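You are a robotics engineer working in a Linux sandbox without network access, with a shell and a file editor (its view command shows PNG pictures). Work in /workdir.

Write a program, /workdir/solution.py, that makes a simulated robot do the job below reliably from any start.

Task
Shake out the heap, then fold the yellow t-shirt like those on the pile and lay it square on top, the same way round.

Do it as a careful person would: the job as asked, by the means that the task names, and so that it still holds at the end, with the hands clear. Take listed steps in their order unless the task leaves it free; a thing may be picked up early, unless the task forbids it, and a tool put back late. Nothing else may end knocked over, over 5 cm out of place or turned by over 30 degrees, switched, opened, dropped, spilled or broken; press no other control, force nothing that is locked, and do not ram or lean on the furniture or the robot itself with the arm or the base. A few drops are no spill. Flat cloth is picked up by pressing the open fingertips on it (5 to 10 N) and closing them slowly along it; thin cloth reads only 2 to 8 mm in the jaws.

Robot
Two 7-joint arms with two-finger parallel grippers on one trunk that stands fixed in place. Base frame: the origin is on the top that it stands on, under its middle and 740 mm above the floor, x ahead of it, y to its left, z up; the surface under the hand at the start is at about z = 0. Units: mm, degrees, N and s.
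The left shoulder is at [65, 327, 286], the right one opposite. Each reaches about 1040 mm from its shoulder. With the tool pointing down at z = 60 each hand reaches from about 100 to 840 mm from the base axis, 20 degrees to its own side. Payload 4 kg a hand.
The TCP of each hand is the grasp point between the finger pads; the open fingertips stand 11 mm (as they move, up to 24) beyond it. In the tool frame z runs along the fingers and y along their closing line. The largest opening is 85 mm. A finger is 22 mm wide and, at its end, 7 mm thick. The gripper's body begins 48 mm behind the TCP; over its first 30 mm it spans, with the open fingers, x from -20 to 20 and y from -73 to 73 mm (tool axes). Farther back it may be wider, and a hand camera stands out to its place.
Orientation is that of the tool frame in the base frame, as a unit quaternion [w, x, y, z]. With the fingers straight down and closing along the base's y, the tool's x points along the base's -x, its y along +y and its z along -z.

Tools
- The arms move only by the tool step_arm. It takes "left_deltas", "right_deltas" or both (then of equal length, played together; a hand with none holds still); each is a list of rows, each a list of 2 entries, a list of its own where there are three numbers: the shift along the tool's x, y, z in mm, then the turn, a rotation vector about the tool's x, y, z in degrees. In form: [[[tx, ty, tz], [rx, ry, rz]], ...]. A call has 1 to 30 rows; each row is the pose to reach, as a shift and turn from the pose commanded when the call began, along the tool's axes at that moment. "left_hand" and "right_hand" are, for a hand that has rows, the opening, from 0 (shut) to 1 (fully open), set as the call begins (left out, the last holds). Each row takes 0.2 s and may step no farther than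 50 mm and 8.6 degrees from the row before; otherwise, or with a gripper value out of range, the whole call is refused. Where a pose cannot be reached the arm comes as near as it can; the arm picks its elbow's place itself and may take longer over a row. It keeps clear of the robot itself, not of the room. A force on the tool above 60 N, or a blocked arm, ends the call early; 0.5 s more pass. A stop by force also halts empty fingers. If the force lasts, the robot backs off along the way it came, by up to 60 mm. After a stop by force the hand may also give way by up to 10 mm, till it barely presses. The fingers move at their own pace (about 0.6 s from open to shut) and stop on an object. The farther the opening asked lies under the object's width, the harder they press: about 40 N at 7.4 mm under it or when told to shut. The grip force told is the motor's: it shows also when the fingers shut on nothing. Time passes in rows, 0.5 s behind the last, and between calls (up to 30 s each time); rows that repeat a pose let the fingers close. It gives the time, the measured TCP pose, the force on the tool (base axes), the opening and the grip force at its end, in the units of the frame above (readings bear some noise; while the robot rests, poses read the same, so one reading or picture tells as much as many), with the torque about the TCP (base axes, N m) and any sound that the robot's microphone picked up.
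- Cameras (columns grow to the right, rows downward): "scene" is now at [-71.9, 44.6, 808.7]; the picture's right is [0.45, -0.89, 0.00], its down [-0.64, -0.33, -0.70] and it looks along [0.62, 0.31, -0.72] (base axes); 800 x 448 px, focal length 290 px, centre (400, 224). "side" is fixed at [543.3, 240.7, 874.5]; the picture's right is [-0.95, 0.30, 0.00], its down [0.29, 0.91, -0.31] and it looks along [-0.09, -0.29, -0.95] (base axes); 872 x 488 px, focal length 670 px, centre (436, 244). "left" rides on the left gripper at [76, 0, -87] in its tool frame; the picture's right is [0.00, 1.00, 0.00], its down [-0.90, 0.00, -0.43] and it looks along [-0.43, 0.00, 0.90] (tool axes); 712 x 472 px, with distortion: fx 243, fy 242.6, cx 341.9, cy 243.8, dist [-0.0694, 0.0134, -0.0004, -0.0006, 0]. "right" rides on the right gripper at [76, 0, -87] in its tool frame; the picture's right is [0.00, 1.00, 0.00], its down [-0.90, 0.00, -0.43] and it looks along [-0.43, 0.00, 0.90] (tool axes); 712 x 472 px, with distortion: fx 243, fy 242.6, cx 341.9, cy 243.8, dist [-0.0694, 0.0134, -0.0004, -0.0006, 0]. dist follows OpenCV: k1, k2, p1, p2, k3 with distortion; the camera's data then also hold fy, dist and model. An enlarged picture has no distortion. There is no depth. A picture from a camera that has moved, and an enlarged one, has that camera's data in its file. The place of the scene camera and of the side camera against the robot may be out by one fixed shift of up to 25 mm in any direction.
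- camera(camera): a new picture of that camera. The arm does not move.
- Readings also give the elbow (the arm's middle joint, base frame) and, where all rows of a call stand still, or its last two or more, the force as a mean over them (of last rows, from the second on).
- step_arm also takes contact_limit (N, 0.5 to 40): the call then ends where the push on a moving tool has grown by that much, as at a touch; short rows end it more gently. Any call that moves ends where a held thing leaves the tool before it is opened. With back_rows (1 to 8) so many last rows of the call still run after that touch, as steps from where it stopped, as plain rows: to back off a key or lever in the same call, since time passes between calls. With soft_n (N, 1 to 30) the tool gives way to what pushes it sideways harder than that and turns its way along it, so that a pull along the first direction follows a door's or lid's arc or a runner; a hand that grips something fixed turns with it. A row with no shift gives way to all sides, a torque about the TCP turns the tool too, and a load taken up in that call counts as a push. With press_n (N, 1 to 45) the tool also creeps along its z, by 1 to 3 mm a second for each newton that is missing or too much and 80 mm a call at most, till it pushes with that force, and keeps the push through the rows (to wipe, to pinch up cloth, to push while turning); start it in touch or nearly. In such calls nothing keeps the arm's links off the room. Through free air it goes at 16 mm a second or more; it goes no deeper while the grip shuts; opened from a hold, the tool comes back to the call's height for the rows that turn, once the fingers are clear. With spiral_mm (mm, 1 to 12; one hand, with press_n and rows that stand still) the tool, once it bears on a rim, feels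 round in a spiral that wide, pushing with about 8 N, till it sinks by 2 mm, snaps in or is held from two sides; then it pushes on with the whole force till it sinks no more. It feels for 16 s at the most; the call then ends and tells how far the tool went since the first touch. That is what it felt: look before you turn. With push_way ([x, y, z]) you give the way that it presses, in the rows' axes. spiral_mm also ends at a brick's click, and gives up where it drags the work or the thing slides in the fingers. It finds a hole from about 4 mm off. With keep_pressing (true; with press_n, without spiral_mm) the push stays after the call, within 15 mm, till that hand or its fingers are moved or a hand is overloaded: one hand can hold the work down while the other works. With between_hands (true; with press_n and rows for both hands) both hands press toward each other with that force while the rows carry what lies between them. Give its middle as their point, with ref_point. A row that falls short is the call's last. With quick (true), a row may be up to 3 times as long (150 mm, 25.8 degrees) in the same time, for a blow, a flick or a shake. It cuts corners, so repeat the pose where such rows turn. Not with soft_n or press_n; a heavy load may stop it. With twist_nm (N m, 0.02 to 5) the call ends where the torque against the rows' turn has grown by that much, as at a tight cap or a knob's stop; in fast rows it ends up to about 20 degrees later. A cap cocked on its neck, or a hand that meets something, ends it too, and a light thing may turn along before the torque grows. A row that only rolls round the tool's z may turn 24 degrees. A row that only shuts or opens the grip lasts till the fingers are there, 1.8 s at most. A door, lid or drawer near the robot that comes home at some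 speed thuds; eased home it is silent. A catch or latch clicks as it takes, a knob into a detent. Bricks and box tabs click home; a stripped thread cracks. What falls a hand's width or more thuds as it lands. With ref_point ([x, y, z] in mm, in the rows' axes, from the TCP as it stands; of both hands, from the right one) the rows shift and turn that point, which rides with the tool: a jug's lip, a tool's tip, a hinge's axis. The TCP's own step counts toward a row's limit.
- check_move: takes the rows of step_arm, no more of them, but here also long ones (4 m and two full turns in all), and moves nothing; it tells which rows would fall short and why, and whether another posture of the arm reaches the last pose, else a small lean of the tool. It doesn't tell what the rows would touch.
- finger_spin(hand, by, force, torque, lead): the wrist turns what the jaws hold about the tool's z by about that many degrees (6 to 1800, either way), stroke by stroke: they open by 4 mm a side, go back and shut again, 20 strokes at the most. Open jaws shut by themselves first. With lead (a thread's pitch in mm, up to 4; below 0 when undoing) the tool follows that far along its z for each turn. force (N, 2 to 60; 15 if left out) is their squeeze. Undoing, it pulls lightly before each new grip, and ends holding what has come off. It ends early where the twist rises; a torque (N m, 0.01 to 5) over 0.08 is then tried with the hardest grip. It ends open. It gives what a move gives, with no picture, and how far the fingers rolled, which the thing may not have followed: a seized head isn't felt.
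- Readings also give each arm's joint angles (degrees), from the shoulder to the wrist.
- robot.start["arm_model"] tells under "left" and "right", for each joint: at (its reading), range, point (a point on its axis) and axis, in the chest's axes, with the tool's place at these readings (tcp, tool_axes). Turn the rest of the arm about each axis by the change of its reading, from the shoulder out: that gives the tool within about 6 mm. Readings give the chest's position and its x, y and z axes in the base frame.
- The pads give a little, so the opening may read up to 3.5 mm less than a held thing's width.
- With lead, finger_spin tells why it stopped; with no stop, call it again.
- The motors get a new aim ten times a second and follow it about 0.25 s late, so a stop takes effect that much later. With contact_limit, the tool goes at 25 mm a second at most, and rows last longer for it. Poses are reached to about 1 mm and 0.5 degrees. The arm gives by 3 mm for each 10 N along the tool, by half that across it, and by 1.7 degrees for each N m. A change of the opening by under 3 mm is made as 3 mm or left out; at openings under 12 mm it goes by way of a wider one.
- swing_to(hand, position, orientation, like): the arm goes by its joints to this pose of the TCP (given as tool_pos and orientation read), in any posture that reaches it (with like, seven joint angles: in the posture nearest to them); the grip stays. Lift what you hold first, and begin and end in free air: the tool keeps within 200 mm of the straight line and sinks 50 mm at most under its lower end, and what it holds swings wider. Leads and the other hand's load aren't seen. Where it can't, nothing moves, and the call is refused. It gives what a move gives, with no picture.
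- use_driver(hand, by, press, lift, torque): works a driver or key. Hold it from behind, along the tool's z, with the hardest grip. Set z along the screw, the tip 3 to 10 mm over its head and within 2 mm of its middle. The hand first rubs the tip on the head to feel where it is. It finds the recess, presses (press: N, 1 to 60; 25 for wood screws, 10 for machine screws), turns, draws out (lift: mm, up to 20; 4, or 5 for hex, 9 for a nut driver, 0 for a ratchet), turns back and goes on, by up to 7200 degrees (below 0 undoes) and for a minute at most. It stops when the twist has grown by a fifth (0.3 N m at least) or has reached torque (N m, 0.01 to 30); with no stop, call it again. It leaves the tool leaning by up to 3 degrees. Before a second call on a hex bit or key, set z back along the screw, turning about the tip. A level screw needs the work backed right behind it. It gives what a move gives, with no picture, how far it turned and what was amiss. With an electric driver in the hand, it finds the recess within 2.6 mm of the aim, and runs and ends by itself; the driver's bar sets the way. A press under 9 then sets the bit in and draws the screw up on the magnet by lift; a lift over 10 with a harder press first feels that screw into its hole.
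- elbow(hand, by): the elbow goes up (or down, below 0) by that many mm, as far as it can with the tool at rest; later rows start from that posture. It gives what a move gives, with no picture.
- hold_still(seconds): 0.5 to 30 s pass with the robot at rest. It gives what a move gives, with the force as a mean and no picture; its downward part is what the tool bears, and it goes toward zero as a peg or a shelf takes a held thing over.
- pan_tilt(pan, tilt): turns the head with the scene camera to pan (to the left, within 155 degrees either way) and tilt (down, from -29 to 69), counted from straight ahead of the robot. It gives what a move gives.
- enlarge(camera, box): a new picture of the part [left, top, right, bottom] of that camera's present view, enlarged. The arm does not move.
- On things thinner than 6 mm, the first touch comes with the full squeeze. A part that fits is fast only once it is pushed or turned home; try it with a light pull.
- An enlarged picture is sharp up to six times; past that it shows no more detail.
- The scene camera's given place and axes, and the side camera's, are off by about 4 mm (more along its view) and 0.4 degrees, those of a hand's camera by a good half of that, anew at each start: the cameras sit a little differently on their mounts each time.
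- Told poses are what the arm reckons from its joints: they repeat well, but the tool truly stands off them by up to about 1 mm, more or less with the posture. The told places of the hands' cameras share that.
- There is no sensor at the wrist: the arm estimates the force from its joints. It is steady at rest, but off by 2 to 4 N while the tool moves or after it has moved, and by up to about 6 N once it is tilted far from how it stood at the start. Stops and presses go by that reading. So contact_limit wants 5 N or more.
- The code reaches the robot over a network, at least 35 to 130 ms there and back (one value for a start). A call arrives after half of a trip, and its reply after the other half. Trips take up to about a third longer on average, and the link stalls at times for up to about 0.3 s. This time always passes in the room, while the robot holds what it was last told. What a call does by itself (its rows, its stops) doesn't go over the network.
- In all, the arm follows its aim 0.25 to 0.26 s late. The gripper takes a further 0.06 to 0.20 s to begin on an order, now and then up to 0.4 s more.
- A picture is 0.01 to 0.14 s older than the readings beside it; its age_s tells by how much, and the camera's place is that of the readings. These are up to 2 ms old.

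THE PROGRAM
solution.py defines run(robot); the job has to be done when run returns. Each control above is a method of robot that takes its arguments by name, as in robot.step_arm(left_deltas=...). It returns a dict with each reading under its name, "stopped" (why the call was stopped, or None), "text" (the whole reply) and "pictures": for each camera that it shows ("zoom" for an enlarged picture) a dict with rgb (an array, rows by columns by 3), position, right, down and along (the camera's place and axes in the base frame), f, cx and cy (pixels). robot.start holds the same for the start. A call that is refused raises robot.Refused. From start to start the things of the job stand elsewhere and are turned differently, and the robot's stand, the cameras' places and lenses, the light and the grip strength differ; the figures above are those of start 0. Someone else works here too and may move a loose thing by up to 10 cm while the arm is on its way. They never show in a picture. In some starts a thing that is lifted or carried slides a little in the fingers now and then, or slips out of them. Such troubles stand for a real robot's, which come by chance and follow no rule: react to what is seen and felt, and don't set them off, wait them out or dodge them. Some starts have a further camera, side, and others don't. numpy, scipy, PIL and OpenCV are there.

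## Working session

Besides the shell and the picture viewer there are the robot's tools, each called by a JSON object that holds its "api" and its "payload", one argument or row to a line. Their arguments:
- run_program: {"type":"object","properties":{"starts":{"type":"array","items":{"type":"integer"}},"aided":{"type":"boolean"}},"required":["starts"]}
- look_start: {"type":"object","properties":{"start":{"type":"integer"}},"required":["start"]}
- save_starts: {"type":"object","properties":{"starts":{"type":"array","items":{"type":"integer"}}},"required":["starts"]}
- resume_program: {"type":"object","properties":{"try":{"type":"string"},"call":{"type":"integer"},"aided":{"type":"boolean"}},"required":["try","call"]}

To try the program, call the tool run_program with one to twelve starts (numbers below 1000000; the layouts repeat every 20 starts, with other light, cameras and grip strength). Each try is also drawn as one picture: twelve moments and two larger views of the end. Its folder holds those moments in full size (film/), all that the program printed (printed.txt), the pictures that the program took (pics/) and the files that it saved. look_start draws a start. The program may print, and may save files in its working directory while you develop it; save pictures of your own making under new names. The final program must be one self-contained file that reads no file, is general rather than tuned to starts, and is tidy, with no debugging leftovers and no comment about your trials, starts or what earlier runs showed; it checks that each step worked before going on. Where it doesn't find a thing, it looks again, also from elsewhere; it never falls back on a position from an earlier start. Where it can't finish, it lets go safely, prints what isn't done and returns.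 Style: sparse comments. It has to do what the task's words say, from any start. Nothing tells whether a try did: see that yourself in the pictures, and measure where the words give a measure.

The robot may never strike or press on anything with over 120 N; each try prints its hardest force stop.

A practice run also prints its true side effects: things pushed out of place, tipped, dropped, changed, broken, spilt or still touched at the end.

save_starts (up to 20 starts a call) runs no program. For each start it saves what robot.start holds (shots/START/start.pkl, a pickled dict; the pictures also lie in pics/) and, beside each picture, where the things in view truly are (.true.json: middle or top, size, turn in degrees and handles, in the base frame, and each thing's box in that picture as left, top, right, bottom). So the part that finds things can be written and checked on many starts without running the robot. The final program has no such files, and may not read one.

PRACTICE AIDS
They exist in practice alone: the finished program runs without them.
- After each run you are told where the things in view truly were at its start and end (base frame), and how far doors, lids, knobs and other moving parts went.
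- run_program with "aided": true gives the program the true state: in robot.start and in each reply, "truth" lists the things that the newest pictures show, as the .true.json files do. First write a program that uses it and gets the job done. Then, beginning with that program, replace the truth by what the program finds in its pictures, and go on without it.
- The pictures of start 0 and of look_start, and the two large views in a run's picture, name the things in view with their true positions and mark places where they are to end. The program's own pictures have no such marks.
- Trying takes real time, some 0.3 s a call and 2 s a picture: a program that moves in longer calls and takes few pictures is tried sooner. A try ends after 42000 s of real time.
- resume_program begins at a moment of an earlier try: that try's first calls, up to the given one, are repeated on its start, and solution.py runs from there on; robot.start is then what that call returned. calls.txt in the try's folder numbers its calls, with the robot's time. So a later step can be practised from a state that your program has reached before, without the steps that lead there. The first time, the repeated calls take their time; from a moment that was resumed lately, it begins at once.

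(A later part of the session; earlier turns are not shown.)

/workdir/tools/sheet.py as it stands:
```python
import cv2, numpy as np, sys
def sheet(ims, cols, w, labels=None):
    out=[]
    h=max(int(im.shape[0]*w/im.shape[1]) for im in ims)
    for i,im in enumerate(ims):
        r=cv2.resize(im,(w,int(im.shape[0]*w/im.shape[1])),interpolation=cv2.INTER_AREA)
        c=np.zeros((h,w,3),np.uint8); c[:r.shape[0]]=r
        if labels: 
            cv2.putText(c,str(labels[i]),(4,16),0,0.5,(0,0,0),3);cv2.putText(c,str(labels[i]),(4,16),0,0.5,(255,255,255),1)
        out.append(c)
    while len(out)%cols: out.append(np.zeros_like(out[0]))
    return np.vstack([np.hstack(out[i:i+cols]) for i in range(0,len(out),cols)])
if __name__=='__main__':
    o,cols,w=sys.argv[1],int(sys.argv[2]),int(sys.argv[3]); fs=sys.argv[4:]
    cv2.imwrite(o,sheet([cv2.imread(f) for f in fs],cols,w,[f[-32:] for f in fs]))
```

```bash
cd /workdir; ls runs/002_start0 runs/002_start0/pics runs/002_start0/film; cat runs/002_start0/calls.txt | cut -c1-200; grep -v "^left_\|^right_\|^chest" runs/002_start0/printed.txt | cut -c1-600| head -50
```

```text
runs/002_start0:
calls.txt
film
film.png
pics
printed.txt
solution.py

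runs/002_start0/film:
00_0s.png
01_4s.png
02_4s.png
03_6s.png
04_6s.png
05_8s.png
06_8s.png
07_15s.png
08_15s.png
09_19s.png
10_19s.png
11_19s.png

runs/002_start0/pics:
000_left.json
000_left.png
000_right.json
000_right.png
000_scene.json
000_scene.png
000_side.json
000_side.png
002_left.json
002_left.png
003_zoom.json
003_zoom.png
004_zoom.json
004_zoom.png
006_scene.json
006_scene.png
008_scene.json
008_scene.png
010_scene.json
010_scene.png
012_right.json
012_right.png
018_scene.json
018_scene.png
1 1.4 s step_arm
2 1.5 s camera
3 1.6 s enlarge
4 1.7 s enlarge
5 3.5 s pan_tilt
6 3.6 s camera
7 5.6 s pan_tilt
8 5.7 s camera
9 8.1 s pan_tilt
10 8.2 s camera
11 10.1 s step_arm
12 10.2 s camera
13 11.8 s step_arm
14 15.3 s step_arm
15 17.9 s step_arm
16 19.3 s pan_tilt
17 19.4 s camera
['Refused', 'start']
[{'name': 'yellow t-shirt', 'centre': [623.0, 85.0, 35.0], 'corners': [[743.0, 129.0, 4.0], [527.0, 145.0, 11.0], [510.0, 43.0, 7.0], [666.0, 3.0, 10.0]], 'top_z': 128.0, 'own_corners': [[676.0, 146.0, 2.0], [643.0, 75.0, 1.0], [535.0, 133.0, 1.0], [717.0, 88.0, 3.0]], 'lies_open': 0.18, 'neck': [525.0, 44.0, 2.0]}, {'name': 'folded yellow t-shirt', 'centre': [329.0, 371.0, 31.0], 'size': [215.0, 244.0, 21.0], 'yaw': 59.0, 'tilt': 0, 'foot_top_z': [21.0, 41.0]}, {'name': 'folded yellow t-shirt', 'centre': [322.0, 368.0, 10.0], 'size': [215.0, 244.0, 21.0], 'yaw': 57.0, 'tilt': 0, 'foot_top_z':
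time: 1.4
left joints allow a turn about the tool's z of: [70.0, -360.0]
head pan, tilt: [26.9, 45.9] []
taken dict_keys(['stopped', 'text', 'taken', 'truth', 'pictures'])
1.46 times; it has an f, cx and cy of its own {'position': array([304.1, 369.9, 286.6]), 'right': array([-0.0019,  1.    ,  0.0013]), 'down': array([0.9027, 0.0012, 0.4301]), 'along': array([ 0.4301,  0.002 , -0.9027]), 'f': 355.4, 'cx': 350.1, 'cy': 388.7, 'age_s': 0.03} (475, 712, 3)
time: 3.5
head pan, tilt: [-30.0, 68.9]
time: 10.1
right joints allow a turn about the tool's z of: [320.0, -40.0]
head pan, tilt: [0.0, 60.0] []
time: 11.8
right joints allow a turn about the tool's z of: [330.0, -40.0]
head pan, tilt: [0.0, 60.0] []
time: 15.3
right joints allow a turn about the tool's z of: [330.0, -40.0]
head pan, tilt: [0.0, 60.0] []
time: 17.9
right hand out of reach, approached as far as the arm can: row 7 (row 7: joint 6 at its end (1 is at the shoulder); short by 4.0 mm and 0.0 degrees)
right joints allow a turn about the tool's z of: [310.0, -30.0]
head pan, tilt: [0.0, 60.0] []
[{'name': 'yellow t-shirt', 'centre': [556.0, 42.0, 278.0], 'corners': [[633.0, 69.0, 264.0], [537.0, 117.0, 187.0], [446.0, 15.0, 288.0], [573.0, -56.0, 200.0]], 'top_z': 404.0, 'own_corners': [[563.0, 77.0, 152.0], [579.0, 23.0, 249.0], [483.0, 54.0, 202.0], [605.0, -5.0, 115.0]], 'lies_open': 0.12, 'neck': [462.0, 6.0, 271.0]}, {'name': 'folded yellow t-shirt', 'centre': [329.0, 371.0, 31.0], 'size': [215.0, 244.0, 21.0], 'yaw': 59.0, 'tilt': 0, 'foot_top_z': [21.0, 41.0]}, {'name': 'folded yellow t-shirt', 'centre': [322.0, 368.0, 10.0], 'size': [215.0, 244.0, 21.0], 'yaw': 57.0, 'tilt': 0
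```

View /workdir/runs/002_start0/film.png

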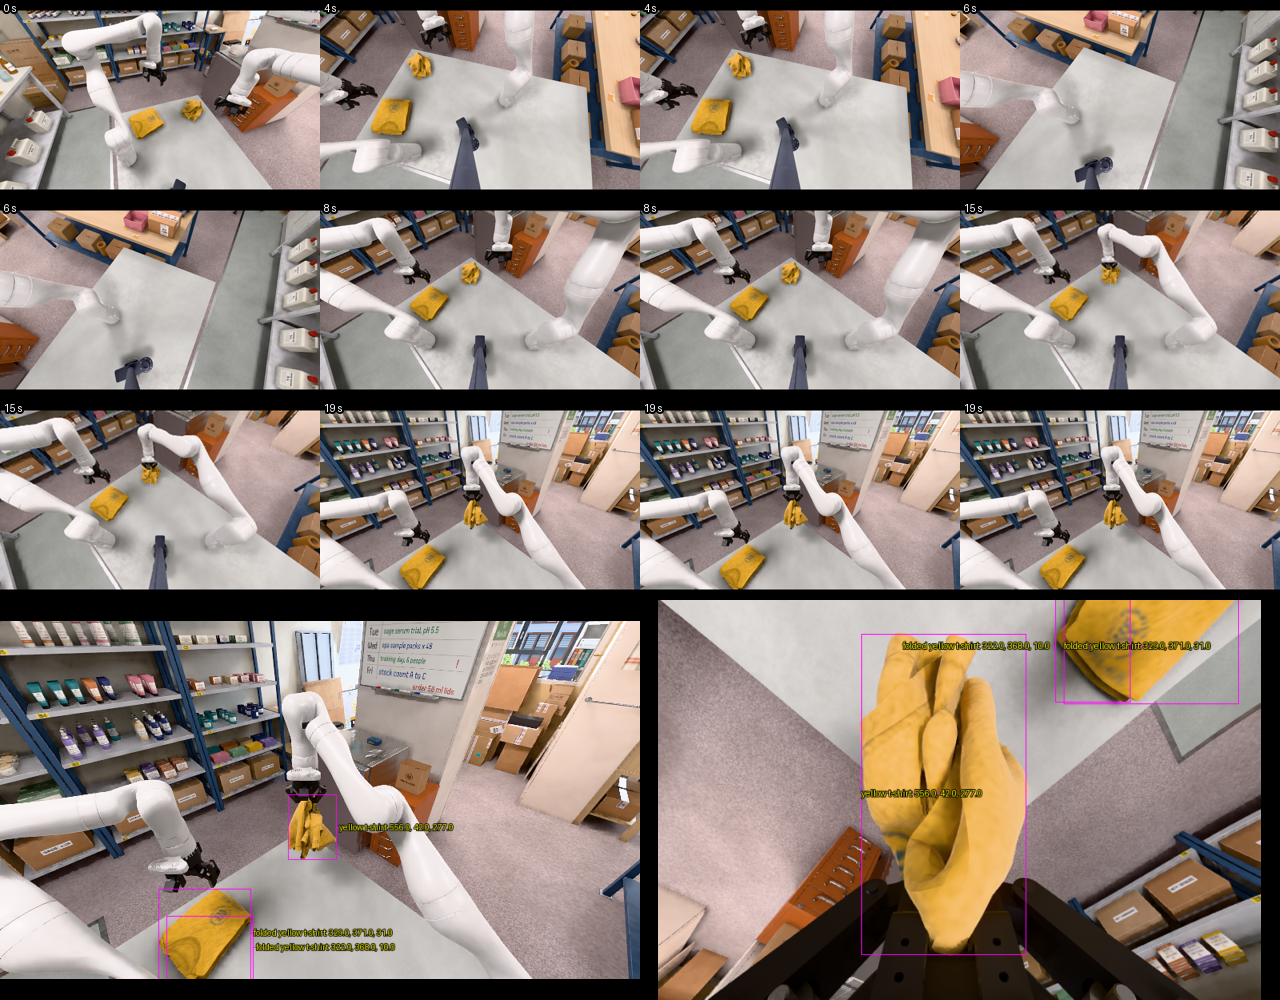

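```bash
cd /workdir; ls -l --time-style=full-iso runs/002_start0/pics runs/002_start0/ | cut -c30-; python3 tools/sheet.py v/a.png 2 800 runs/002_start0/pics/{003_zoom,004_zoom,006_scene,012_right}.png
```

```text
290 1970-01-01 00:00:00.000000000 +0000 calls.txt
096 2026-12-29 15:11:04.806482692 +0000 film
584 1970-01-01 00:00:00.000000000 +0000 film.png
096 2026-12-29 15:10:05.359580163 +0000 pics
517 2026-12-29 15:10:05.370480185 +0000 printed.txt
315 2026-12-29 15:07:03.016668262 +0000 solution.py



71 1970-01-01 00:00:00.000000000 +0000 000_left.json
37 1970-01-01 00:00:00.000000000 +0000 000_left.png
73 1970-01-01 00:00:00.000000000 +0000 000_right.json
28 1970-01-01 00:00:00.000000000 +0000 000_right.png
93 1970-01-01 00:00:00.000000000 +0000 000_scene.json
82 1970-01-01 00:00:00.000000000 +0000 000_scene.png
92 1970-01-01 00:00:00.000000000 +0000 000_side.json
02 1970-01-01 00:00:00.000000000 +0000 000_side.png
71 1970-01-01 00:00:00.000000000 +0000 002_left.json
41 1970-01-01 00:00:00.000000000 +0000 002_left.png
90 1970-01-01 00:00:00.000000000 +0000 003_zoom.json
82 1970-01-01 00:00:00.000000000 +0000 003_zoom.png
93 1970-01-01 00:00:00.000000000 +0000 004_zoom.json
08 1970-01-01 00:00:00.000000000 +0000 004_zoom.png
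97 1970-01-01 00:00:00.000000000 +0000 006_scene.json
99 1970-01-01 00:00:00.000000000 +0000 006_scene.png
96 1970-01-01 00:00:00.000000000 +0000 008_scene.json
10 1970-01-01 00:00:00.000000000 +0000 008_scene.png
90 1970-01-01 00:00:00.000000000 +0000 010_scene.json
94 1970-01-01 00:00:00.000000000 +0000 010_scene.png
71 1970-01-01 00:00:00.000000000 +0000 012_right.json
92 1970-01-01 00:00:00.000000000 +0000 012_right.png
90 1970-01-01 00:00:00.000000000 +0000 018_scene.json
09 1970-01-01 00:00:00.000000000 +0000 018_scene.png
```

View /workdir/v/a.png

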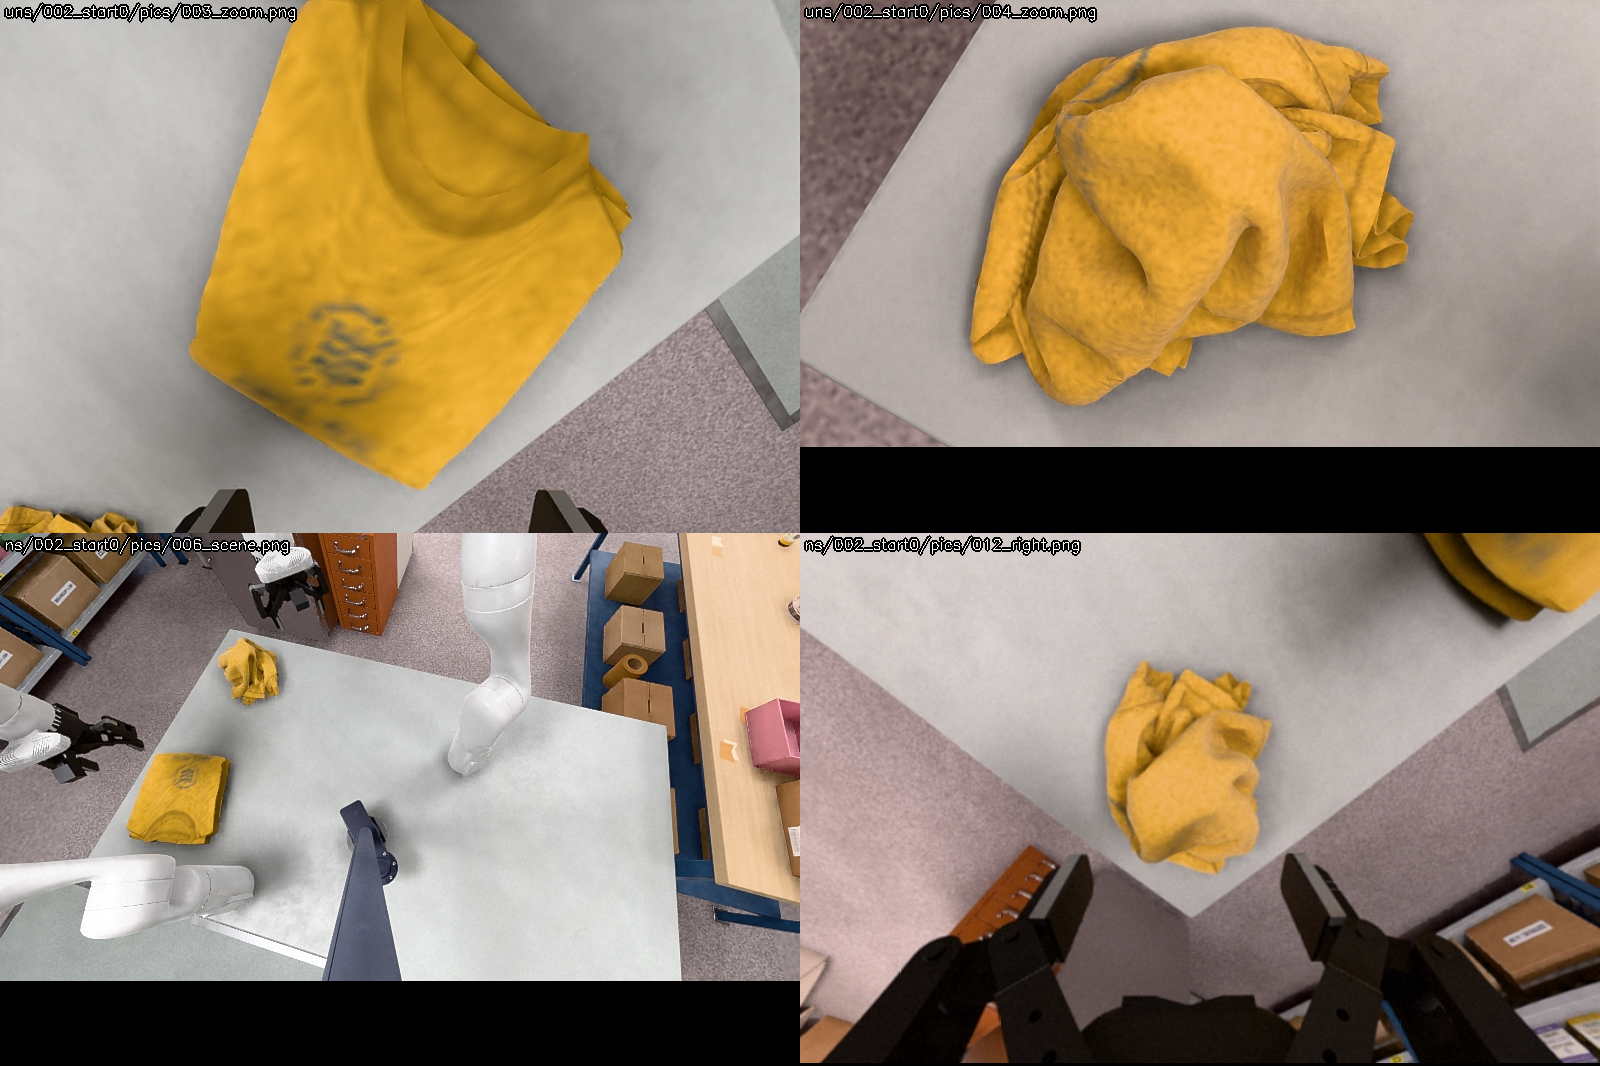

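```bash
cd /workdir; mkdir -p src; cat > src/lib0.py <<'E'
import time, pickle
import numpy as np, cv2
from scipy.spatial.transform import Rotation as Rot, Slerp
np.set_printoptions(precision=0, suppress=True)
UP = np.array([0, 0, 1.0])
def V(*a): return np.array(a, float)
def unit(v): v = np.asarray(v, float); return v / (np.linalg.norm(v) + 1e-12)
def aim(yaw=0.0, tilt=0.0, roll=0.0):
    "tool down, tilted toward heading yaw, then rolled about its own z"
    return Rot.from_euler('ZYZ', [yaw, 180 - tilt, roll], degrees=True)

class Arm:
    def __init__(s, m, chest):
        s.at = np.radians(m['at']); s.lim = np.radians(m['range'])
        s.pt = np.array(m['point']) + chest; s.ax = np.array([unit(a) for a in m['axis']])
        s.tcp = np.array(m['tcp']) + chest; s.R = Rot.from_matrix(np.array(m['tool_axes']).T).as_matrix()
        s.K = np.array([np.cross(np.eye(3), a) for a in s.ax]); s.K2 = s.K @ s.K
    def fk(s, q):
        d = q - s.at
        Rs = np.eye(3) + np.sin(d)[:, None, None] * s.K + (1 - np.cos(d))[:, None, None] * s.K2
        R = np.eye(3); t = np.zeros(3); P = np.empty((7, 3)); A = np.empty((7, 3))
        for i in range(7):
            P[i] = R @ s.pt[i] + t; A[i] = R @ s.ax[i]
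            R = R @ Rs[i]; t = P[i] - R @ s.pt[i]
        return R @ s.tcp + t, R @ s.R, P, A
    def ik(s, p, R, q, n=60):
        R = R.as_matrix(); q = q.copy(); lo, hi = s.lim[:, 0] + .04, s.lim[:, 1] - .04
        for _ in range(n):
            t, M, P, A = s.fk(q)
            e = np.r_[p - t, 300 * cv2.Rodrigues(R @ M.T)[0].ravel()]
            err = np.linalg.norm(e)
            if err < 1: break
            J = np.vstack([np.cross(A, t - P).T, 300 * A.T])
            e *= min(1, 120 / err)
            dq = J.T @ np.linalg.solve(J @ J.T + 200 * np.eye(6), e)
            stuck = ((q + dq < lo) | (q + dq > hi))
            if stuck.any():
                J[:, stuck] = 0; dq = J.T @ np.linalg.solve(J @ J.T + 200 * np.eye(6), e)
            q = np.clip(q + dq, lo, hi)
        return q, err

class Bot:
    def __init__(s, robot):
        s.r = robot; s.last = robot.start; s.t0 = time.time()
    def pose(s, h):
        q = s.last[h + '_orientation']
        return np.array(s.last[h + '_tool_pos'], float), Rot.from_quat([q[1], q[2], q[3], q[0]])
    def log(s, tag):
        L = s.last
        ex = [l for l in L['text'].split('\n') if not l.startswith(('left_', 'right_', 'chest', 'head', 'time', 'left joints', 'right joints'))]
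        print(f"[{time.time()-s.t0:.0f}s] t={L['time']} {tag}", *[f"{h[0]} {V(*L[h+'_tool_pos'])} F{V(*L[h+'_ft_force'])} w{L[h+'_grip_width']} q{V(*L[h+'_joint angles'])}" for h in ('left', 'right')], L['stopped'] or '', ex or '', flush=True)
    def rows(s, paths, grip={}, tag='', **kw):
        a = {}
        for h, path in paths.items():
            p0, R0 = s.pose(h); Ri = R0.inv()
            a[h + '_deltas'] = [[Ri.apply(p - p0).tolist(), (Ri * R).as_rotvec(degrees=True).tolist()] for p, R in path]
            if h in grip: a[h + '_hand'] = grip[h]
        s.last = s.r.step_arm(**a, **kw); s.log(tag)
        return s.last
    def path(s, ways, step=48, turn=8.3):
        cur = {h: s.pose(h) for h in ways[0]}; out = {h: [] for h in cur}
        for w in ways:
            w = {h: (np.array(p, float), cur[h][1] if R is None else R) for h, (p, R) in w.items()}
            n = max(max(1, int(np.ceil(np.linalg.norm(p - cur[h][0]) / step)), int(np.ceil(np.degrees((cur[h][1].inv() * R).magnitude()) / turn))) for h, (p, R) in w.items())
            for h, (p, R) in w.items():
                p0, R0 = cur[h]; rv = (R0.inv() * R).as_rotvec()
                out[h] += [(p0 + (p - p0) * k / n, R0 * Rot.from_rotvec(rv * k / n)) for k in range(1, n + 1)]
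                cur[h] = (p, R)
        return out
    def go(s, *ways, step=48, turn=8.3, grip={}, tag='go', **kw):
        if kw.get('quick'): step, turn = (step * 3 if step == 48 else step), turn * 3
        P = s.path(ways, step, turn); n = len(next(iter(P.values())))
        for i in range(0, n, 30): s.rows({h: v[i:i + 30] for h, v in P.items()}, grip, tag, **kw)
        return s.last
    def grip(s, **g):
        return s.rows({h: [s.pose(h)] for h in g}, g, 'grip')
    def head(s, pan, tilt):
        s.last = s.r.pan_tilt(pan=pan, tilt=tilt)
    def cam(s, c, box=None):
        r = s.r.enlarge(camera=c, box=box) if box else s.r.camera(camera=c)
        T = [t for t in r.get('truth', []) if 'own_corners' in t]
        if T: s.T = T[0]; print(f'[{time.time()-s.t0:.0f}s] truth', {k: T[0][k] for k in ('own_corners', 'neck', 'lies_open', 'top_z')})
        return r['pictures']['zoom' if box else c]
E
cat > src/e2.py <<'E'
def run(robot):
    b = Bot(robot)
    T = [t for t in robot.start['truth'] if 'own_corners' in t][0]
    c = V(*T['centre'])
    b.go({'right': (V(c[0], c[1], 200), aim())}, {'right': (V(c[0], c[1], 85), aim())}, grip={'right': 0.7})
    b.grip(right=0)
    b.go({'right': (V(c[0], c[1], 250), aim())}, {'right': (V(450, -20, 650), aim(50, 80, 50))})
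    b.head(0, 35)
    b.cam('scene')
    p, R = b.pose('right')
    b.rows({'right': [(p + UP * d, R) for d in (0, -120, -120, 0, 0, -120, -120, 0, 0, -120, -120, 0, 0)]}, quick=True, tag='shake')
    b.last = robot.hold_still(seconds=2); b.log('hold')
    b.cam('scene', [250, 60, 550, 400])
E
cat src/lib0.py src/e2.py > solution.py
```

```text
(no output)
```

{"api": "run_program", "payload": {
  "starts": [0,4,8,15],
  "aided": true
}}

```text
start 0: the program ran to its end; ended at 21 s after 8 calls; force stops 0; side effects: gift tee is still touched; picture: runs/003_start0/film.png
truly, at the start (base frame, mm): yellow t-shirt middle [623.0, 85.0, 35.0], its own corners (two of the hem, then the upper outer ends) [[676.0, 146.0, 2.0], [643.0, 75.0, 1.0], [535.0, 133.0, 1.0], [717.0, 88.0, 3.0]], the middle of its top edge [525.0, 44.0, 2.0], 18% lying open; folded yellow t-shirt middle [329.0, 371.0, 31.0], turned 59.0 degrees; folded yellow t-shirt middle [322.0, 368.0, 10.0], turned 57.0 degrees
truly, at the end (base frame, mm): yellow t-shirt middle [610.0, 79.0, 80.0], its own corners (two of the hem, then the upper outer ends) [[608.0, 143.0, 2.0], [650.0, 81.0, 65.0], [534.0, 131.0, 1.0], [716.0, 90.0, 4.0]], the middle of its top edge [527.0, 41.0, 2.0], 16% lying open; folded yellow t-shirt middle [329.0, 371.0, 31.0], turned 59.0 degrees; folded yellow t-shirt middle [322.0, 368.0, 10.0], turned 57.0 degrees
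[18s] t=3.1 go l [427. 336. 351.] F[-0. -0. -0.] w85.2 q[122. -43.  72.  92.  41. 101. 133.] r [623.  85.  86.] F[-1.  3.  1.] w59.2 q[ 32.  69. -21.  31.  20.  82. 138.]  
[65s] t=5.5 grip l [427. 336. 351.] F[-0. -0.  0.] w85.2 q[122. -43.  72.  92.  41. 101. 133.] r [623.  85.  85.] F[-1.  2.  0.] w7.2 q[ 32.  69. -21.  31.  20.  82. 138.]  
[107s] t=7.5 go l [427. 336. 351.] F[-0. -0.  0.] w85.2 q[122. -43.  72.  92.  41. 101. 133.] r [622.  83. 212.] F[ 0.  1. -1.] w7.2 q[ 36.  71. -19.   2.  19. 107. 143.]  ['right hand out of reach, approached as far as the arm can: row 4 (row 4: joint 4 at its end (1 is at the shoulder); short by 38.0 mm and 0.0 degrees)']
[132s] truth {'own_corners': [[619.0, 133.0, 2.0], [640.0, 67.0, 60.0], [534.0, 133.0, 1.0], [716.0, 90.0, 4.0]], 'neck': [526.0, 41.0, 2.0], 'lies_open': 0.16, 'top_z': 223.0}
[316s] t=18.7 shake l [427. 336. 351.] F[-0. -0.  0.] w85.2 q[122. -43.  72.  92.  41. 101. 133.] r [622.  84. 212.] F[-1.  0. -1.] w7.2 q[ 36.  70. -21.   4.  20. 106. 143.]  
[358s] t=21.3 hold l [427. 336. 351.] F[-0. -0.  0.] w85.2 q[122. -43.  72.  92.  41. 101. 133.] r [622.  84. 212.] F[-1.  0. -1.] w7.2 q[ 36.  70. -21.   4.  20. 106. 143.]  
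[361s] truth {'own_corners': [[608.0, 143.0, 2.0], [650.0, 81.0, 65.0], [534.0, 131.0, 1.0], [716.0, 90.0, 4.0]], 'neck': [527.0, 41.0, 2.0], 'lies_open': 0.16, 'top_z': 222.0}

start 4: the program ran to its end; ended at 18 s after 8 calls; force stops 0; side effects: gift tee is still touched; picture: runs/003_start4/film.png
truly, at the start (base frame, mm): yellow t-shirt middle [469.0, -51.0, 35.0], its own corners (two of the hem, then the upper outer ends) [[503.0, 22.0, 2.0], [491.0, -56.0, 1.0], [371.0, -30.0, 1.0], [559.0, -22.0, 3.0]], the middle of its top edge [386.0, -118.0, 2.0], 18% lying open; folded yellow t-shirt middle [188.0, 134.0, 31.0], turned 18.0 degrees; folded yellow t-shirt middle [183.0, 131.0, 10.0], turned 16.0 degrees
truly, at the end (base frame, mm): yellow t-shirt middle [482.0, 7.0, 522.0], its own corners (two of the hem, then the upper outer ends) [[479.0, 31.0, 443.0], [516.0, 7.0, 527.0], [444.0, 0.0, 380.0], [541.0, 63.0, 390.0]], the middle of its top edge [446.0, -63.0, 409.0], 13% lying open; folded yellow t-shirt middle [188.0, 134.0, 31.0], turned 18.0 degrees; folded yellow t-shirt middle [183.0, 131.0, 10.0], turned 16.0 degrees
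[14s] t=2.0 go l [502. 209. 298.] F[0. 0. 0.] w85.1 q[-19.  32. -58.  81.  27.  82. 141.] r [469. -51.  85.] F[ 0. -2. -1.] w59.2 q[ 15.  44. -31.  93.  28.  51. 123.]  
[71s] t=4.7 grip l [502. 209. 298.] F[0. 0. 0.] w85.1 q[-19.  32. -58.  81.  27.  82. 141.] r [468. -51.  85.] F[ 0. -2. -1.] w5.9 q[ 15.  44. -31.  93.  28.  51. 123.]  
[166s] t=9.2 go l [502. 209. 298.] F[0. 0. 0.] w85.1 q[-19.  32. -58.  81.  27.  82. 141.] r [452. -20. 650.] F[-3. -0.  1.] w5.9 q[ 63. -18.  26. 103. -36.  18. 174.]  
[203s] truth {'own_corners': [[486.0, 39.0, 448.0], [517.0, 8.0, 527.0], [447.0, 7.0, 381.0], [552.0, 63.0, 395.0]], 'neck': [451.0, -55.0, 409.0], 'lies_open': 0.13, 'top_z': 661.0}
[308s] t=15.4 shake l [502. 209. 298.] F[ 0. -1.  0.] w85.1 q[-19.  32. -58.  81.  27.  82. 141.] r [451. -20. 649.] F[-3.  1. -0.] w5.9 q[ 78. -21.  35. 104.  -7.  15. 149.]  
[357s] t=18.0 hold l [502. 209. 298.] F[ 0. -1.  0.] w85.1 q[-19.  32. -58.  81.  27.  82. 141.] r [451. -20. 649.] F[-2.  1. -0.] w5.9 q[ 78. -21.  35. 104.  -7.  15. 149.]  
[360s] truth {'own_corners': [[479.0, 31.0, 443.0], [516.0, 7.0, 527.0], [444.0, 0.0, 380.0], [541.0, 63.0, 390.0]], 'neck': [446.0, -63.0, 409.0], 'lies_open': 0.13, 'top_z': 661.0}

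start 8: the program ran to its end; ended at 19 s after 8 calls; force stops 0; side effects: gift tee is still touched; picture: runs/003_start8/film.png
truly, at the start (base frame, mm): yellow t-shirt middle [480.0, -55.0, 35.0], its own corners (two of the hem, then the upper outer ends) [[528.0, 10.0, 2.0], [502.0, -64.0, 1.0], [389.0, -15.0, 1.0], [575.0, -45.0, 3.0]], the middle of its top edge [386.0, -104.0, 2.0], 17% lying open; folded yellow t-shirt middle [214.0, 202.0, 31.0], turned 47.0 degrees; folded yellow t-shirt middle [211.0, 201.0, 10.0], turned 46.0 degrees
truly, at the end (base frame, mm): yellow t-shirt middle [480.0, 6.0, 523.0], its own corners (two of the hem, then the upper outer ends) [[454.0, 72.0, 461.0], [506.0, 16.0, 527.0], [446.0, 0.0, 379.0], [541.0, 50.0, 382.0]], the middle of its top edge [417.0, -49.0, 412.0], 13% lying open; folded yellow t-shirt middle [214.0, 202.0, 31.0], turned 47.0 degrees; folded yellow t-shirt middle [211.0, 201.0, 10.0], turned 46.0 degrees
[18s] t=2.2 go l [432. 158. 357.] F[ 1. -0. -0.] w85.1 q[ -7.  18. -44.  81.  13.  86. 143.] r [480. -54.  85.] F[0. 0. 1.] w59.2 q[ 10.  47. -39.  92.  34.  54. 119.]  
[68s] t=4.3 grip l [432. 158. 357.] F[ 1. -0.  0.] w85.1 q[ -7.  18. -44.  81.  13.  86. 143.] r [479. -55.  85.] F[1. 1. 1.] w6.7 q[ 10.  47. -39.  92.  34.  54. 119.]  
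[191s] t=10.0 go l [432. 158. 357.] F[ 0. -0. -0.] w85.1 q[ -7.  18. -44.  81.  13.  86. 143.] r [450. -21. 650.] F[ 2.  0. -4.] w6.4 q[ 62. -18.  26. 103. -36.  18. 174.]  
[225s] truth {'own_corners': [[467.0, 68.0, 462.0], [509.0, 9.0, 526.0], [445.0, 11.0, 382.0], [550.0, 48.0, 384.0]], 'neck': [433.0, -41.0, 411.0], 'lies_open': 0.13, 'top_z': 663.0}
[350s] t=16.8 shake l [432. 158. 357.] F[ 1. -0.  0.] w85.1 q[ -7.  18. -44.  81.  13.  86. 143.] r [450. -22. 650.] F[ 2.  1. -2.] w6.4 q[ 80. -22.  35. 104.  -4.  15. 147.]  
[407s] t=19.3 hold l [432. 158. 357.] F[ 1. -0.  0.] w85.1 q[ -7.  18. -44.  81.  13.  86. 143.] r [450. -22. 650.] F[ 2.  2. -2.] w6.4 q[ 80. -22.  35. 104.  -4.  15. 147.]  
[410s] truth {'own_corners': [[454.0, 72.0, 461.0], [506.0, 16.0, 527.0], [446.0, 0.0, 379.0], [541.0, 50.0, 382.0]], 'neck': [417.0, -49.0, 412.0], 'lies_open': 0.13, 'top_z': 662.0}

start 15: the program ran to its end; ended at 20 s after 8 calls; force stops 0; side effects: gift tee is still touched; picture: runs/003_start15/film.png
truly, at the start (base frame, mm): yellow t-shirt middle [580.0, 90.0, 35.0], its own corners (two of the hem, then the upper outer ends) [[627.0, 155.0, 2.0], [602.0, 81.0, 1.0], [488.0, 129.0, 1.0], [674.0, 102.0, 3.0]], the middle of its top edge [486.0, 39.0, 2.0], 18% lying open; folded yellow t-shirt middle [308.0, 315.0, 31.0], turned 37.0 degrees; folded yellow t-shirt middle [312.0, 319.0, 10.0], turned 35.0 degrees
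truly, at the end (base frame, mm): yellow t-shirt middle [479.0, 5.0, 521.0], its own corners (two of the hem, then the upper outer ends) [[464.0, 54.0, 451.0], [507.0, 10.0, 522.0], [446.0, -1.0, 377.0], [550.0, 49.0, 376.0]], the middle of its top edge [413.0, -44.0, 412.0], 13% lying open; folded yellow t-shirt middle [308.0, 315.0, 31.0], turned 37.0 degrees; folded yellow t-shirt middle [312.0, 319.0, 10.0], turned 35.0 degrees
[19s] t=2.6 go l [478. 405. 284.] F[-0. -0.  0.] w85.1 q[  27.   22.   54.   92.  -18.   76. -151.] r [580.  90.  85.] F[ 2. -1. -0.] w59.1 q[ 31.  63. -23.  46.  22.  74. 132.]  
[64s] t=4.9 grip l [478. 405. 284.] F[-0. -0.  0.] w85.1 q[  27.   22.   54.   92.  -18.   76. -151.] r [580.  90.  86.] F[ 2. -0. -0.] w7.6 q[ 31.  63. -23.  46.  22.  74. 132.]  
[183s] t=10.4 go l [478. 405. 284.] F[-0. -0.  0.] w85.1 q[  27.   22.   54.   92.  -18.   76. -151.] r [450. -21. 648.] F[-1. -1.  1.] w6.9 q[ 64. -18.  28. 104. -36.  18. 175.]  
[216s] truth {'own_corners': [[473.0, 60.0, 457.0], [509.0, 6.0, 523.0], [442.0, 9.0, 380.0], [551.0, 41.0, 381.0]], 'neck': [430.0, -41.0, 410.0], 'lies_open': 0.13, 'top_z': 662.0}
[306s] t=16.9 shake l [478. 405. 284.] F[-0. -0.  0.] w85.1 q[  27.   22.   54.   92.  -18.   76. -151.] r [450. -21. 649.] F[ 0. -1. -0.] w6.9 q[ 81. -22.  36. 104.  -1.  15. 144.]  
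[352s] t=19.5 hold l [478. 405. 284.] F[-0. -0.  0.] w85.1 q[  27.   22.   54.   92.  -18.   76. -151.] r [450. -21. 649.] F[ 0. -1. -0.] w6.9 q[ 81. -22.  36. 104.  -1.  15. 144.]  
[356s] truth {'own_corners': [[464.0, 54.0, 451.0], [507.0, 10.0, 522.0], [446.0, -1.0, 377.0], [550.0, 49.0, 376.0]], 'neck': [413.0, -44.0, 412.0], 'lies_open': 0.13, 'top_z': 662.0}
```

```bash
cd /workdir; ls -l --time-style=full-iso runs/*/printed.txt runs/*/solution.py | cut -c30-
```

```text
 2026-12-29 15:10:05.370480185 +0000 runs/002_start0/printed.txt
 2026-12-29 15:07:03.016668262 +0000 runs/002_start0/solution.py
 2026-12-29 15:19:37.186504303 +0000 runs/003_start0/printed.txt
 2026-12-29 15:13:35.946180857 +0000 runs/003_start0/solution.py
 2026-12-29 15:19:31.318504056 +0000 runs/003_start15/printed.txt
 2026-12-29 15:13:34.163010711 +0000 runs/003_start15/solution.py
 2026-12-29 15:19:35.818504246 +0000 runs/003_start4/printed.txt
 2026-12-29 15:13:35.219992677 +0000 runs/003_start4/solution.py
 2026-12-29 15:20:28.582506471 +0000 runs/003_start8/printed.txt
 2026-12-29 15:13:38.310670878 +0000 runs/003_start8/solution.py
```

```bash
cd /workdir; ls runs/003_start4/pics; python3 tools/sheet.py v/a.png 2 800 runs/003_start4/pics/*zoom.png runs/003_start8/pics/*zoom.png runs/003_start15/pics/*zoom.png runs/003_start0/pics/*zoom.png
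```

```text
000_left.json
000_left.png
000_right.json
000_right.png
000_scene.json
000_scene.png
000_side.json
000_side.png
006_scene.json
006_scene.png
010_zoom.json
010_zoom.png
```

View /workdir/runs/003_start4/film.png

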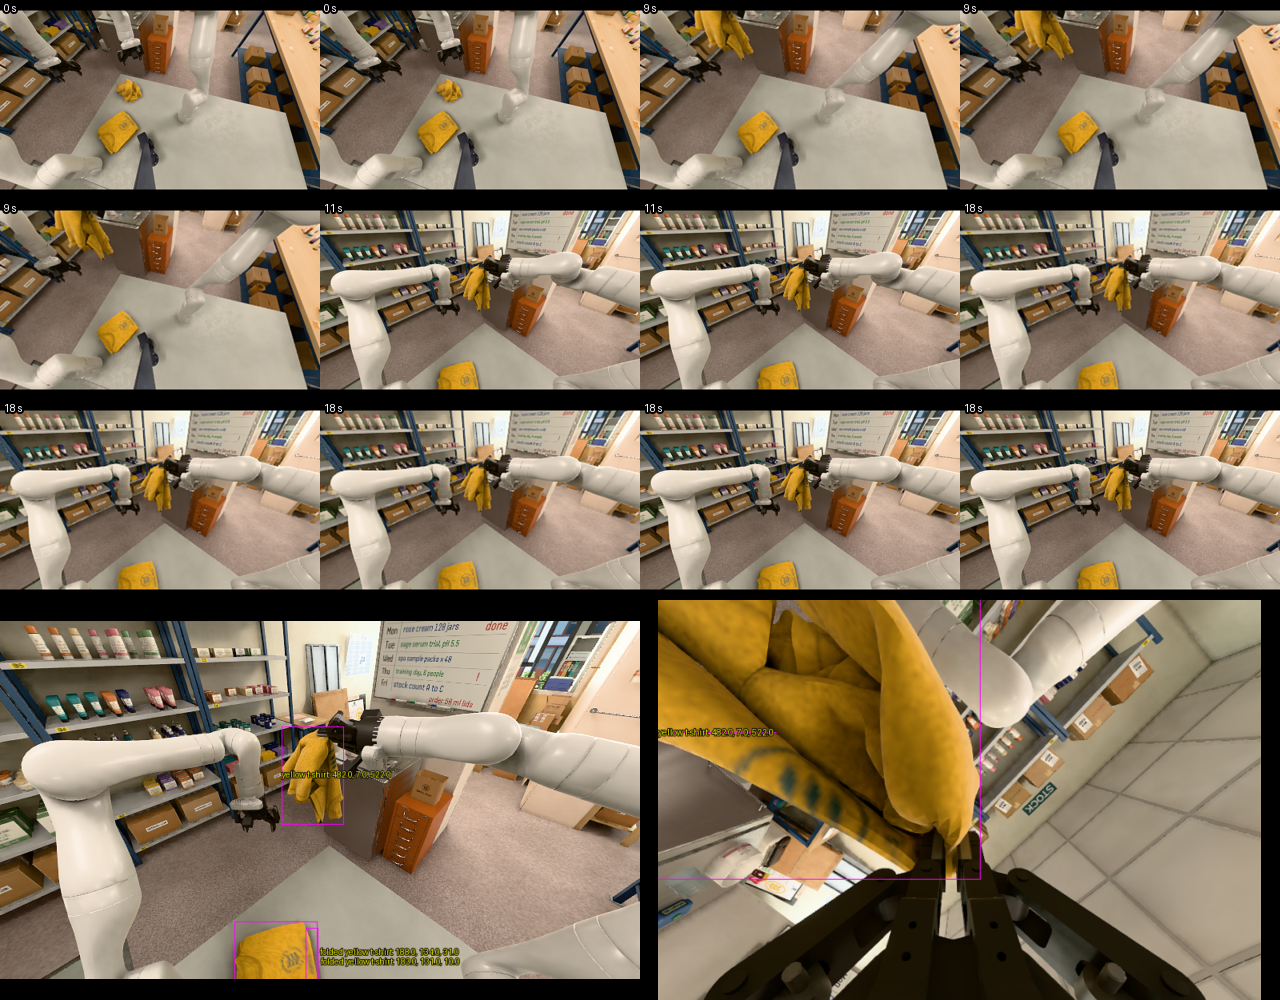

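View /workdir/v/a.png

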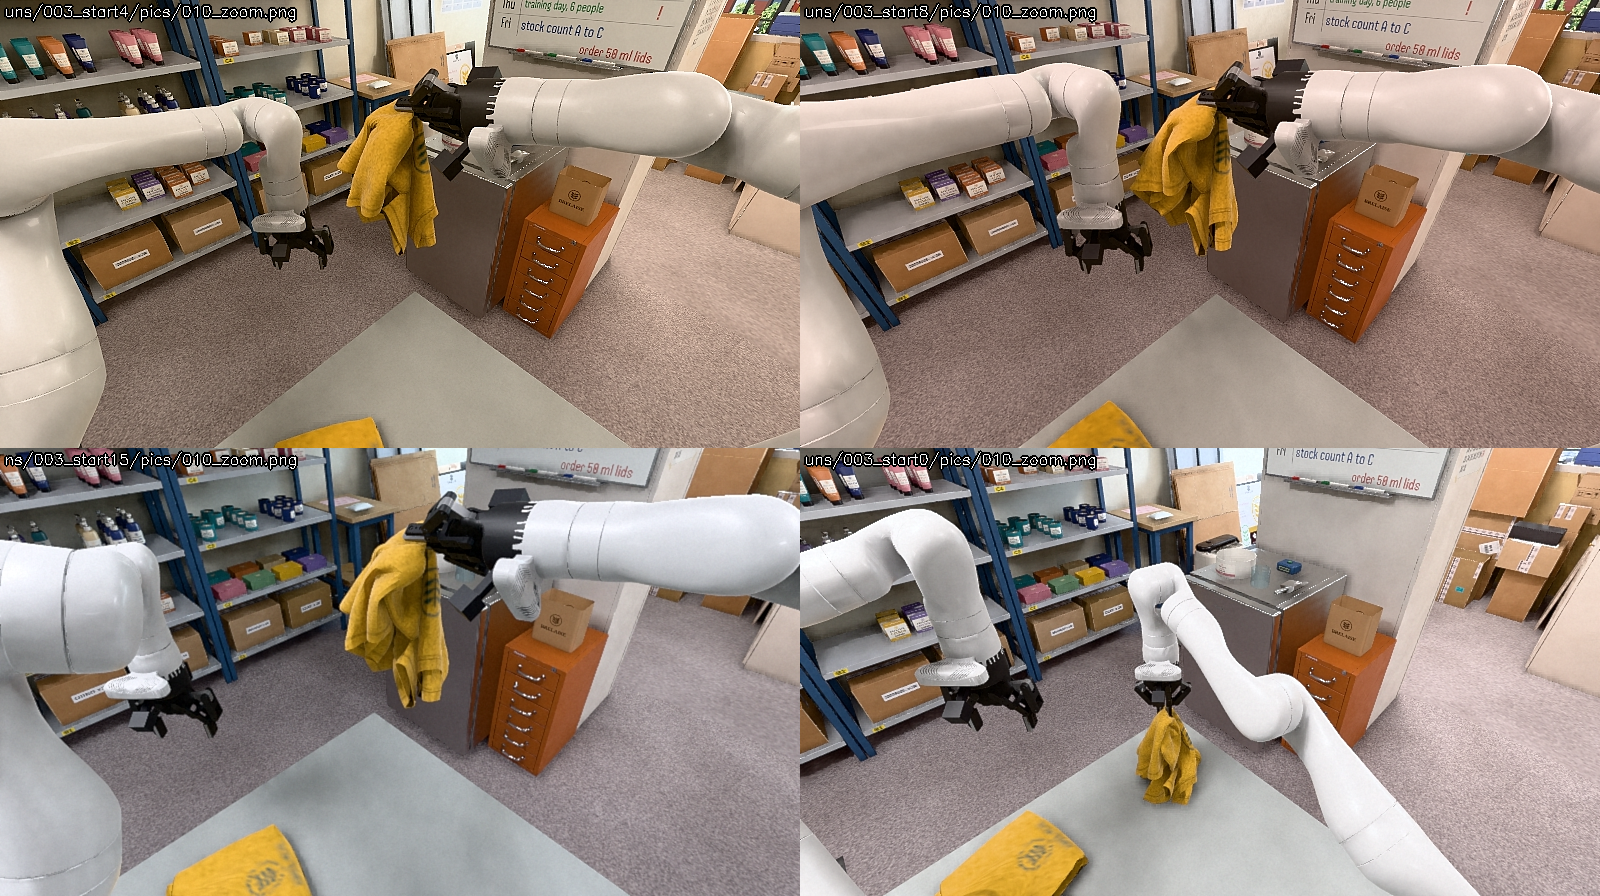

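```bash
cd /workdir; cat > tools/reach.py <<'E'
import sys; sys.path.insert(0,'src')
from lib0 import *
s=pickle.load(open('shots/4/start.pkl','rb'))
A={h:Arm(s['arm_model'][h],V(0,0,285.8)) for h in('left','right')}
for h in A:
    print(h, np.round(A[h].fk(np.zeros(7))[2]), np.round(A[h].fk(np.zeros(7))[3],2), np.round(A[h].fk(np.zeros(7))[1],2))
def best(h,p,R):
    a=A[h]; out=None
    for q3 in (-60,0,60):
      for q7 in (-90,90):
        q,e=a.ik(p,R,np.radians([20,30,q3,90,0,40,q7]),100)
        if e<2:
            el=a.fk(q)[2][3]
            m=np.degrees(np.minimum(q-a.lim[:,0],a.lim[:,1]-q))
            sc=min(m[[1,3,5]].min(),40)+el[2]/30
            if out is None or sc>out[0]: out=(sc,np.degrees(q),el)
    return out
if __name__=='__main__':
  for z in (150,250,400,600,760,850):
    for yaw,tilt in((30,90),(45,90),(60,90),(45,70),(45,50),(60,110)):
        o=best('right',V(480,0,z),aim(yaw,tilt,180))
        print(z,yaw,tilt,None if o is None else (o[1],o[2]))
E
python3 tools/reach.py
```

```text
left [[  60.  330.  158.]
 [  60.  335.  286.]
 [  60.  342.  496.]
 [  60.  335.  707.]
 [  60.  329.  915.]
 [  60.  329. 1021.]
 [  60.  329. 1188.]] [[ 0.  0. -1.]
 [-0.  1.  0.]
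 [ 0.  0.  1.]
 [-0.  1.  0.]
 [ 0. -0.  1.]
 [-0.  1.  0.]
 [ 0.  0.  1.]] [[-1. -0.  0.]
 [ 0. -1.  0.]
 [ 0.  0.  1.]]
right [[  60. -330.  158.]
 [  60. -335.  286.]
 [  60. -342.  496.]
 [  60. -335.  707.]
 [  60. -329.  915.]
 [  60. -329. 1021.]
 [  60. -329. 1189.]] [[ 0.  0.  1.]
 [ 0.  1.  0.]
 [ 0.  0. -1.]
 [-0.  1.  0.]
 [-0.  0. -1.]
 [ 0.  1.  0.]
 [-0.  0. -1.]] [[-1.  0.  0.]
 [-0. -1. -0.]
 [ 0. -0.  1.]]
150 30 90 (array([101., 105.,  65., 142., -29., -75., -88.]), array([ -8.,  69., 169.]))
150 45 90 (array([-15.,  97., -53., 139.,  35., -87.,  73.]), array([ 462., -445.,  237.]))
150 60 90 (array([  7.,  69.,  -7., 134.,  51., -99.,  21.]), array([ 450., -288.,  438.]))
150 45 70 (array([ -4.,  64., -49., 143.,   2., -76.,  47.]), array([ 435., -366.,  474.]))
150 45 50 (array([ 41.,  30.,  11., 134.,  24., -36., -16.]), array([ 224., -196.,  649.]))
150 60 110 (array([-29., 107., -48., 120.,  79., -63.,  48.]), array([ 411., -531.,  168.]))
250 30 90 None
250 45 90 None
250 60 90 (array([  9.,  49.,  -6., 139.,  48., -92.,   9.]), array([ 377., -288.,  560.]))
250 45 70 (array([ 25.,  26.,  -7., 142.,  15., -58.,  -0.]), array([ 231., -257.,  663.]))
250 45 50 (array([-11.,  24., -56., 126., -45., -16.,  61.]), array([ 222., -371.,  672.]))
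250 60 110 (array([-19.,  84., -43., 130.,  65., -81.,  43.]), array([ 454., -470.,  337.]))
400 30 90 (array([   4.,   27.,  -58.,  141.,  153.,   80., -149.]), array([ 248., -324.,  663.]))
400 45 90 (array([ 14.,  16., -17., 142.,  15., -67.,  -1.]), array([ 175., -306.,  690.]))
400 60 90 (array([  -6.,   21.,  -23.,  135., -132.,   66.,  167.]), array([ 207., -351.,  679.]))
400 45 70 (array([-14.,   3., -45., 128.,  35., -22., -26.]), array([  74., -341.,  706.]))
400 45 50 (array([-26.,   4., -62., 108., -14.,  21.,  22.]), array([  79., -349.,  706.]))
400 60 110 (array([  16.,   40.,    0.,  137.,   44., -108.,   -2.]), array([ 322., -262.,  608.]))
600 30 90 (array([ -0., -11., -39., 117., -26., -19.,  18.]), array([ -26., -336.,  698.]))
600 45 90 (array([ -10.,  -10.,  -32.,  117., -128.,   31.,  127.]), array([ -20., -322.,  699.]))
600 60 90 (array([-70.,  -8., -72., 111.,  72., -62., -69.]), array([  27., -270.,  701.]))
600 45 70 (array([-117.,   10., -150.,   98.,  -24.,   24.,   31.]), array([  14., -382.,  701.]))
600 45 50 (array([ 21.,   0., -11.,  73., -11.,  58.,  14.]), array([  62., -335.,  707.]))
600 60 110 (array([ -27.,   12.,  -49.,  124., -137.,   67.,  155.]), array([ 129., -374.,  699.]))
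760 30 90 (array([-104.,   11., -156.,   89., -111.,  -24.,  118.]), array([  25., -400.,  700.]))
760 45 90 (array([-116.,   12., -151.,   89.,  -41.,   16.,   45.]), array([   8., -395.,  699.]))
760 60 90 (array([ -9.,  -5., -19.,  85., -83.,  50.,  77.]), array([  22., -330.,  705.]))
760 45 70 (array([-104.,    3., -134.,   62.,  -17.,   53.,   18.]), array([  40., -342.,  706.]))
760 45 50 (array([ 34.,  21.,  11.,   6., -20., 103.,   6.]), array([ 192., -249.,  677.]))
760 60 110 (array([ -20.,   -3.,  -33.,  102., -124.,   55.,  118.]), array([  34., -327.,  706.]))
850 30 90 (array([-111.,    6., -159.,   68.,   37.,   32.,  -30.]), array([  28., -364.,  704.]))
850 45 90 (array([-116.,    7., -148.,   68.,  -26.,   31.,   26.]), array([  24., -364.,  704.]))
850 60 90 (array([ -4.,  -1., -17.,  64., -68.,  53.,  55.]), array([  53., -335.,  707.]))
850 45 70 (array([172., -10., 122.,  30.,   8.,  74.,   5.]), array([ 132., -324.,  701.]))
850 45 50 None
850 60 110 (array([ -15.,   -3.,  -28.,   86., -112.,   47.,   99.]), array([  32., -329.,  706.]))
```

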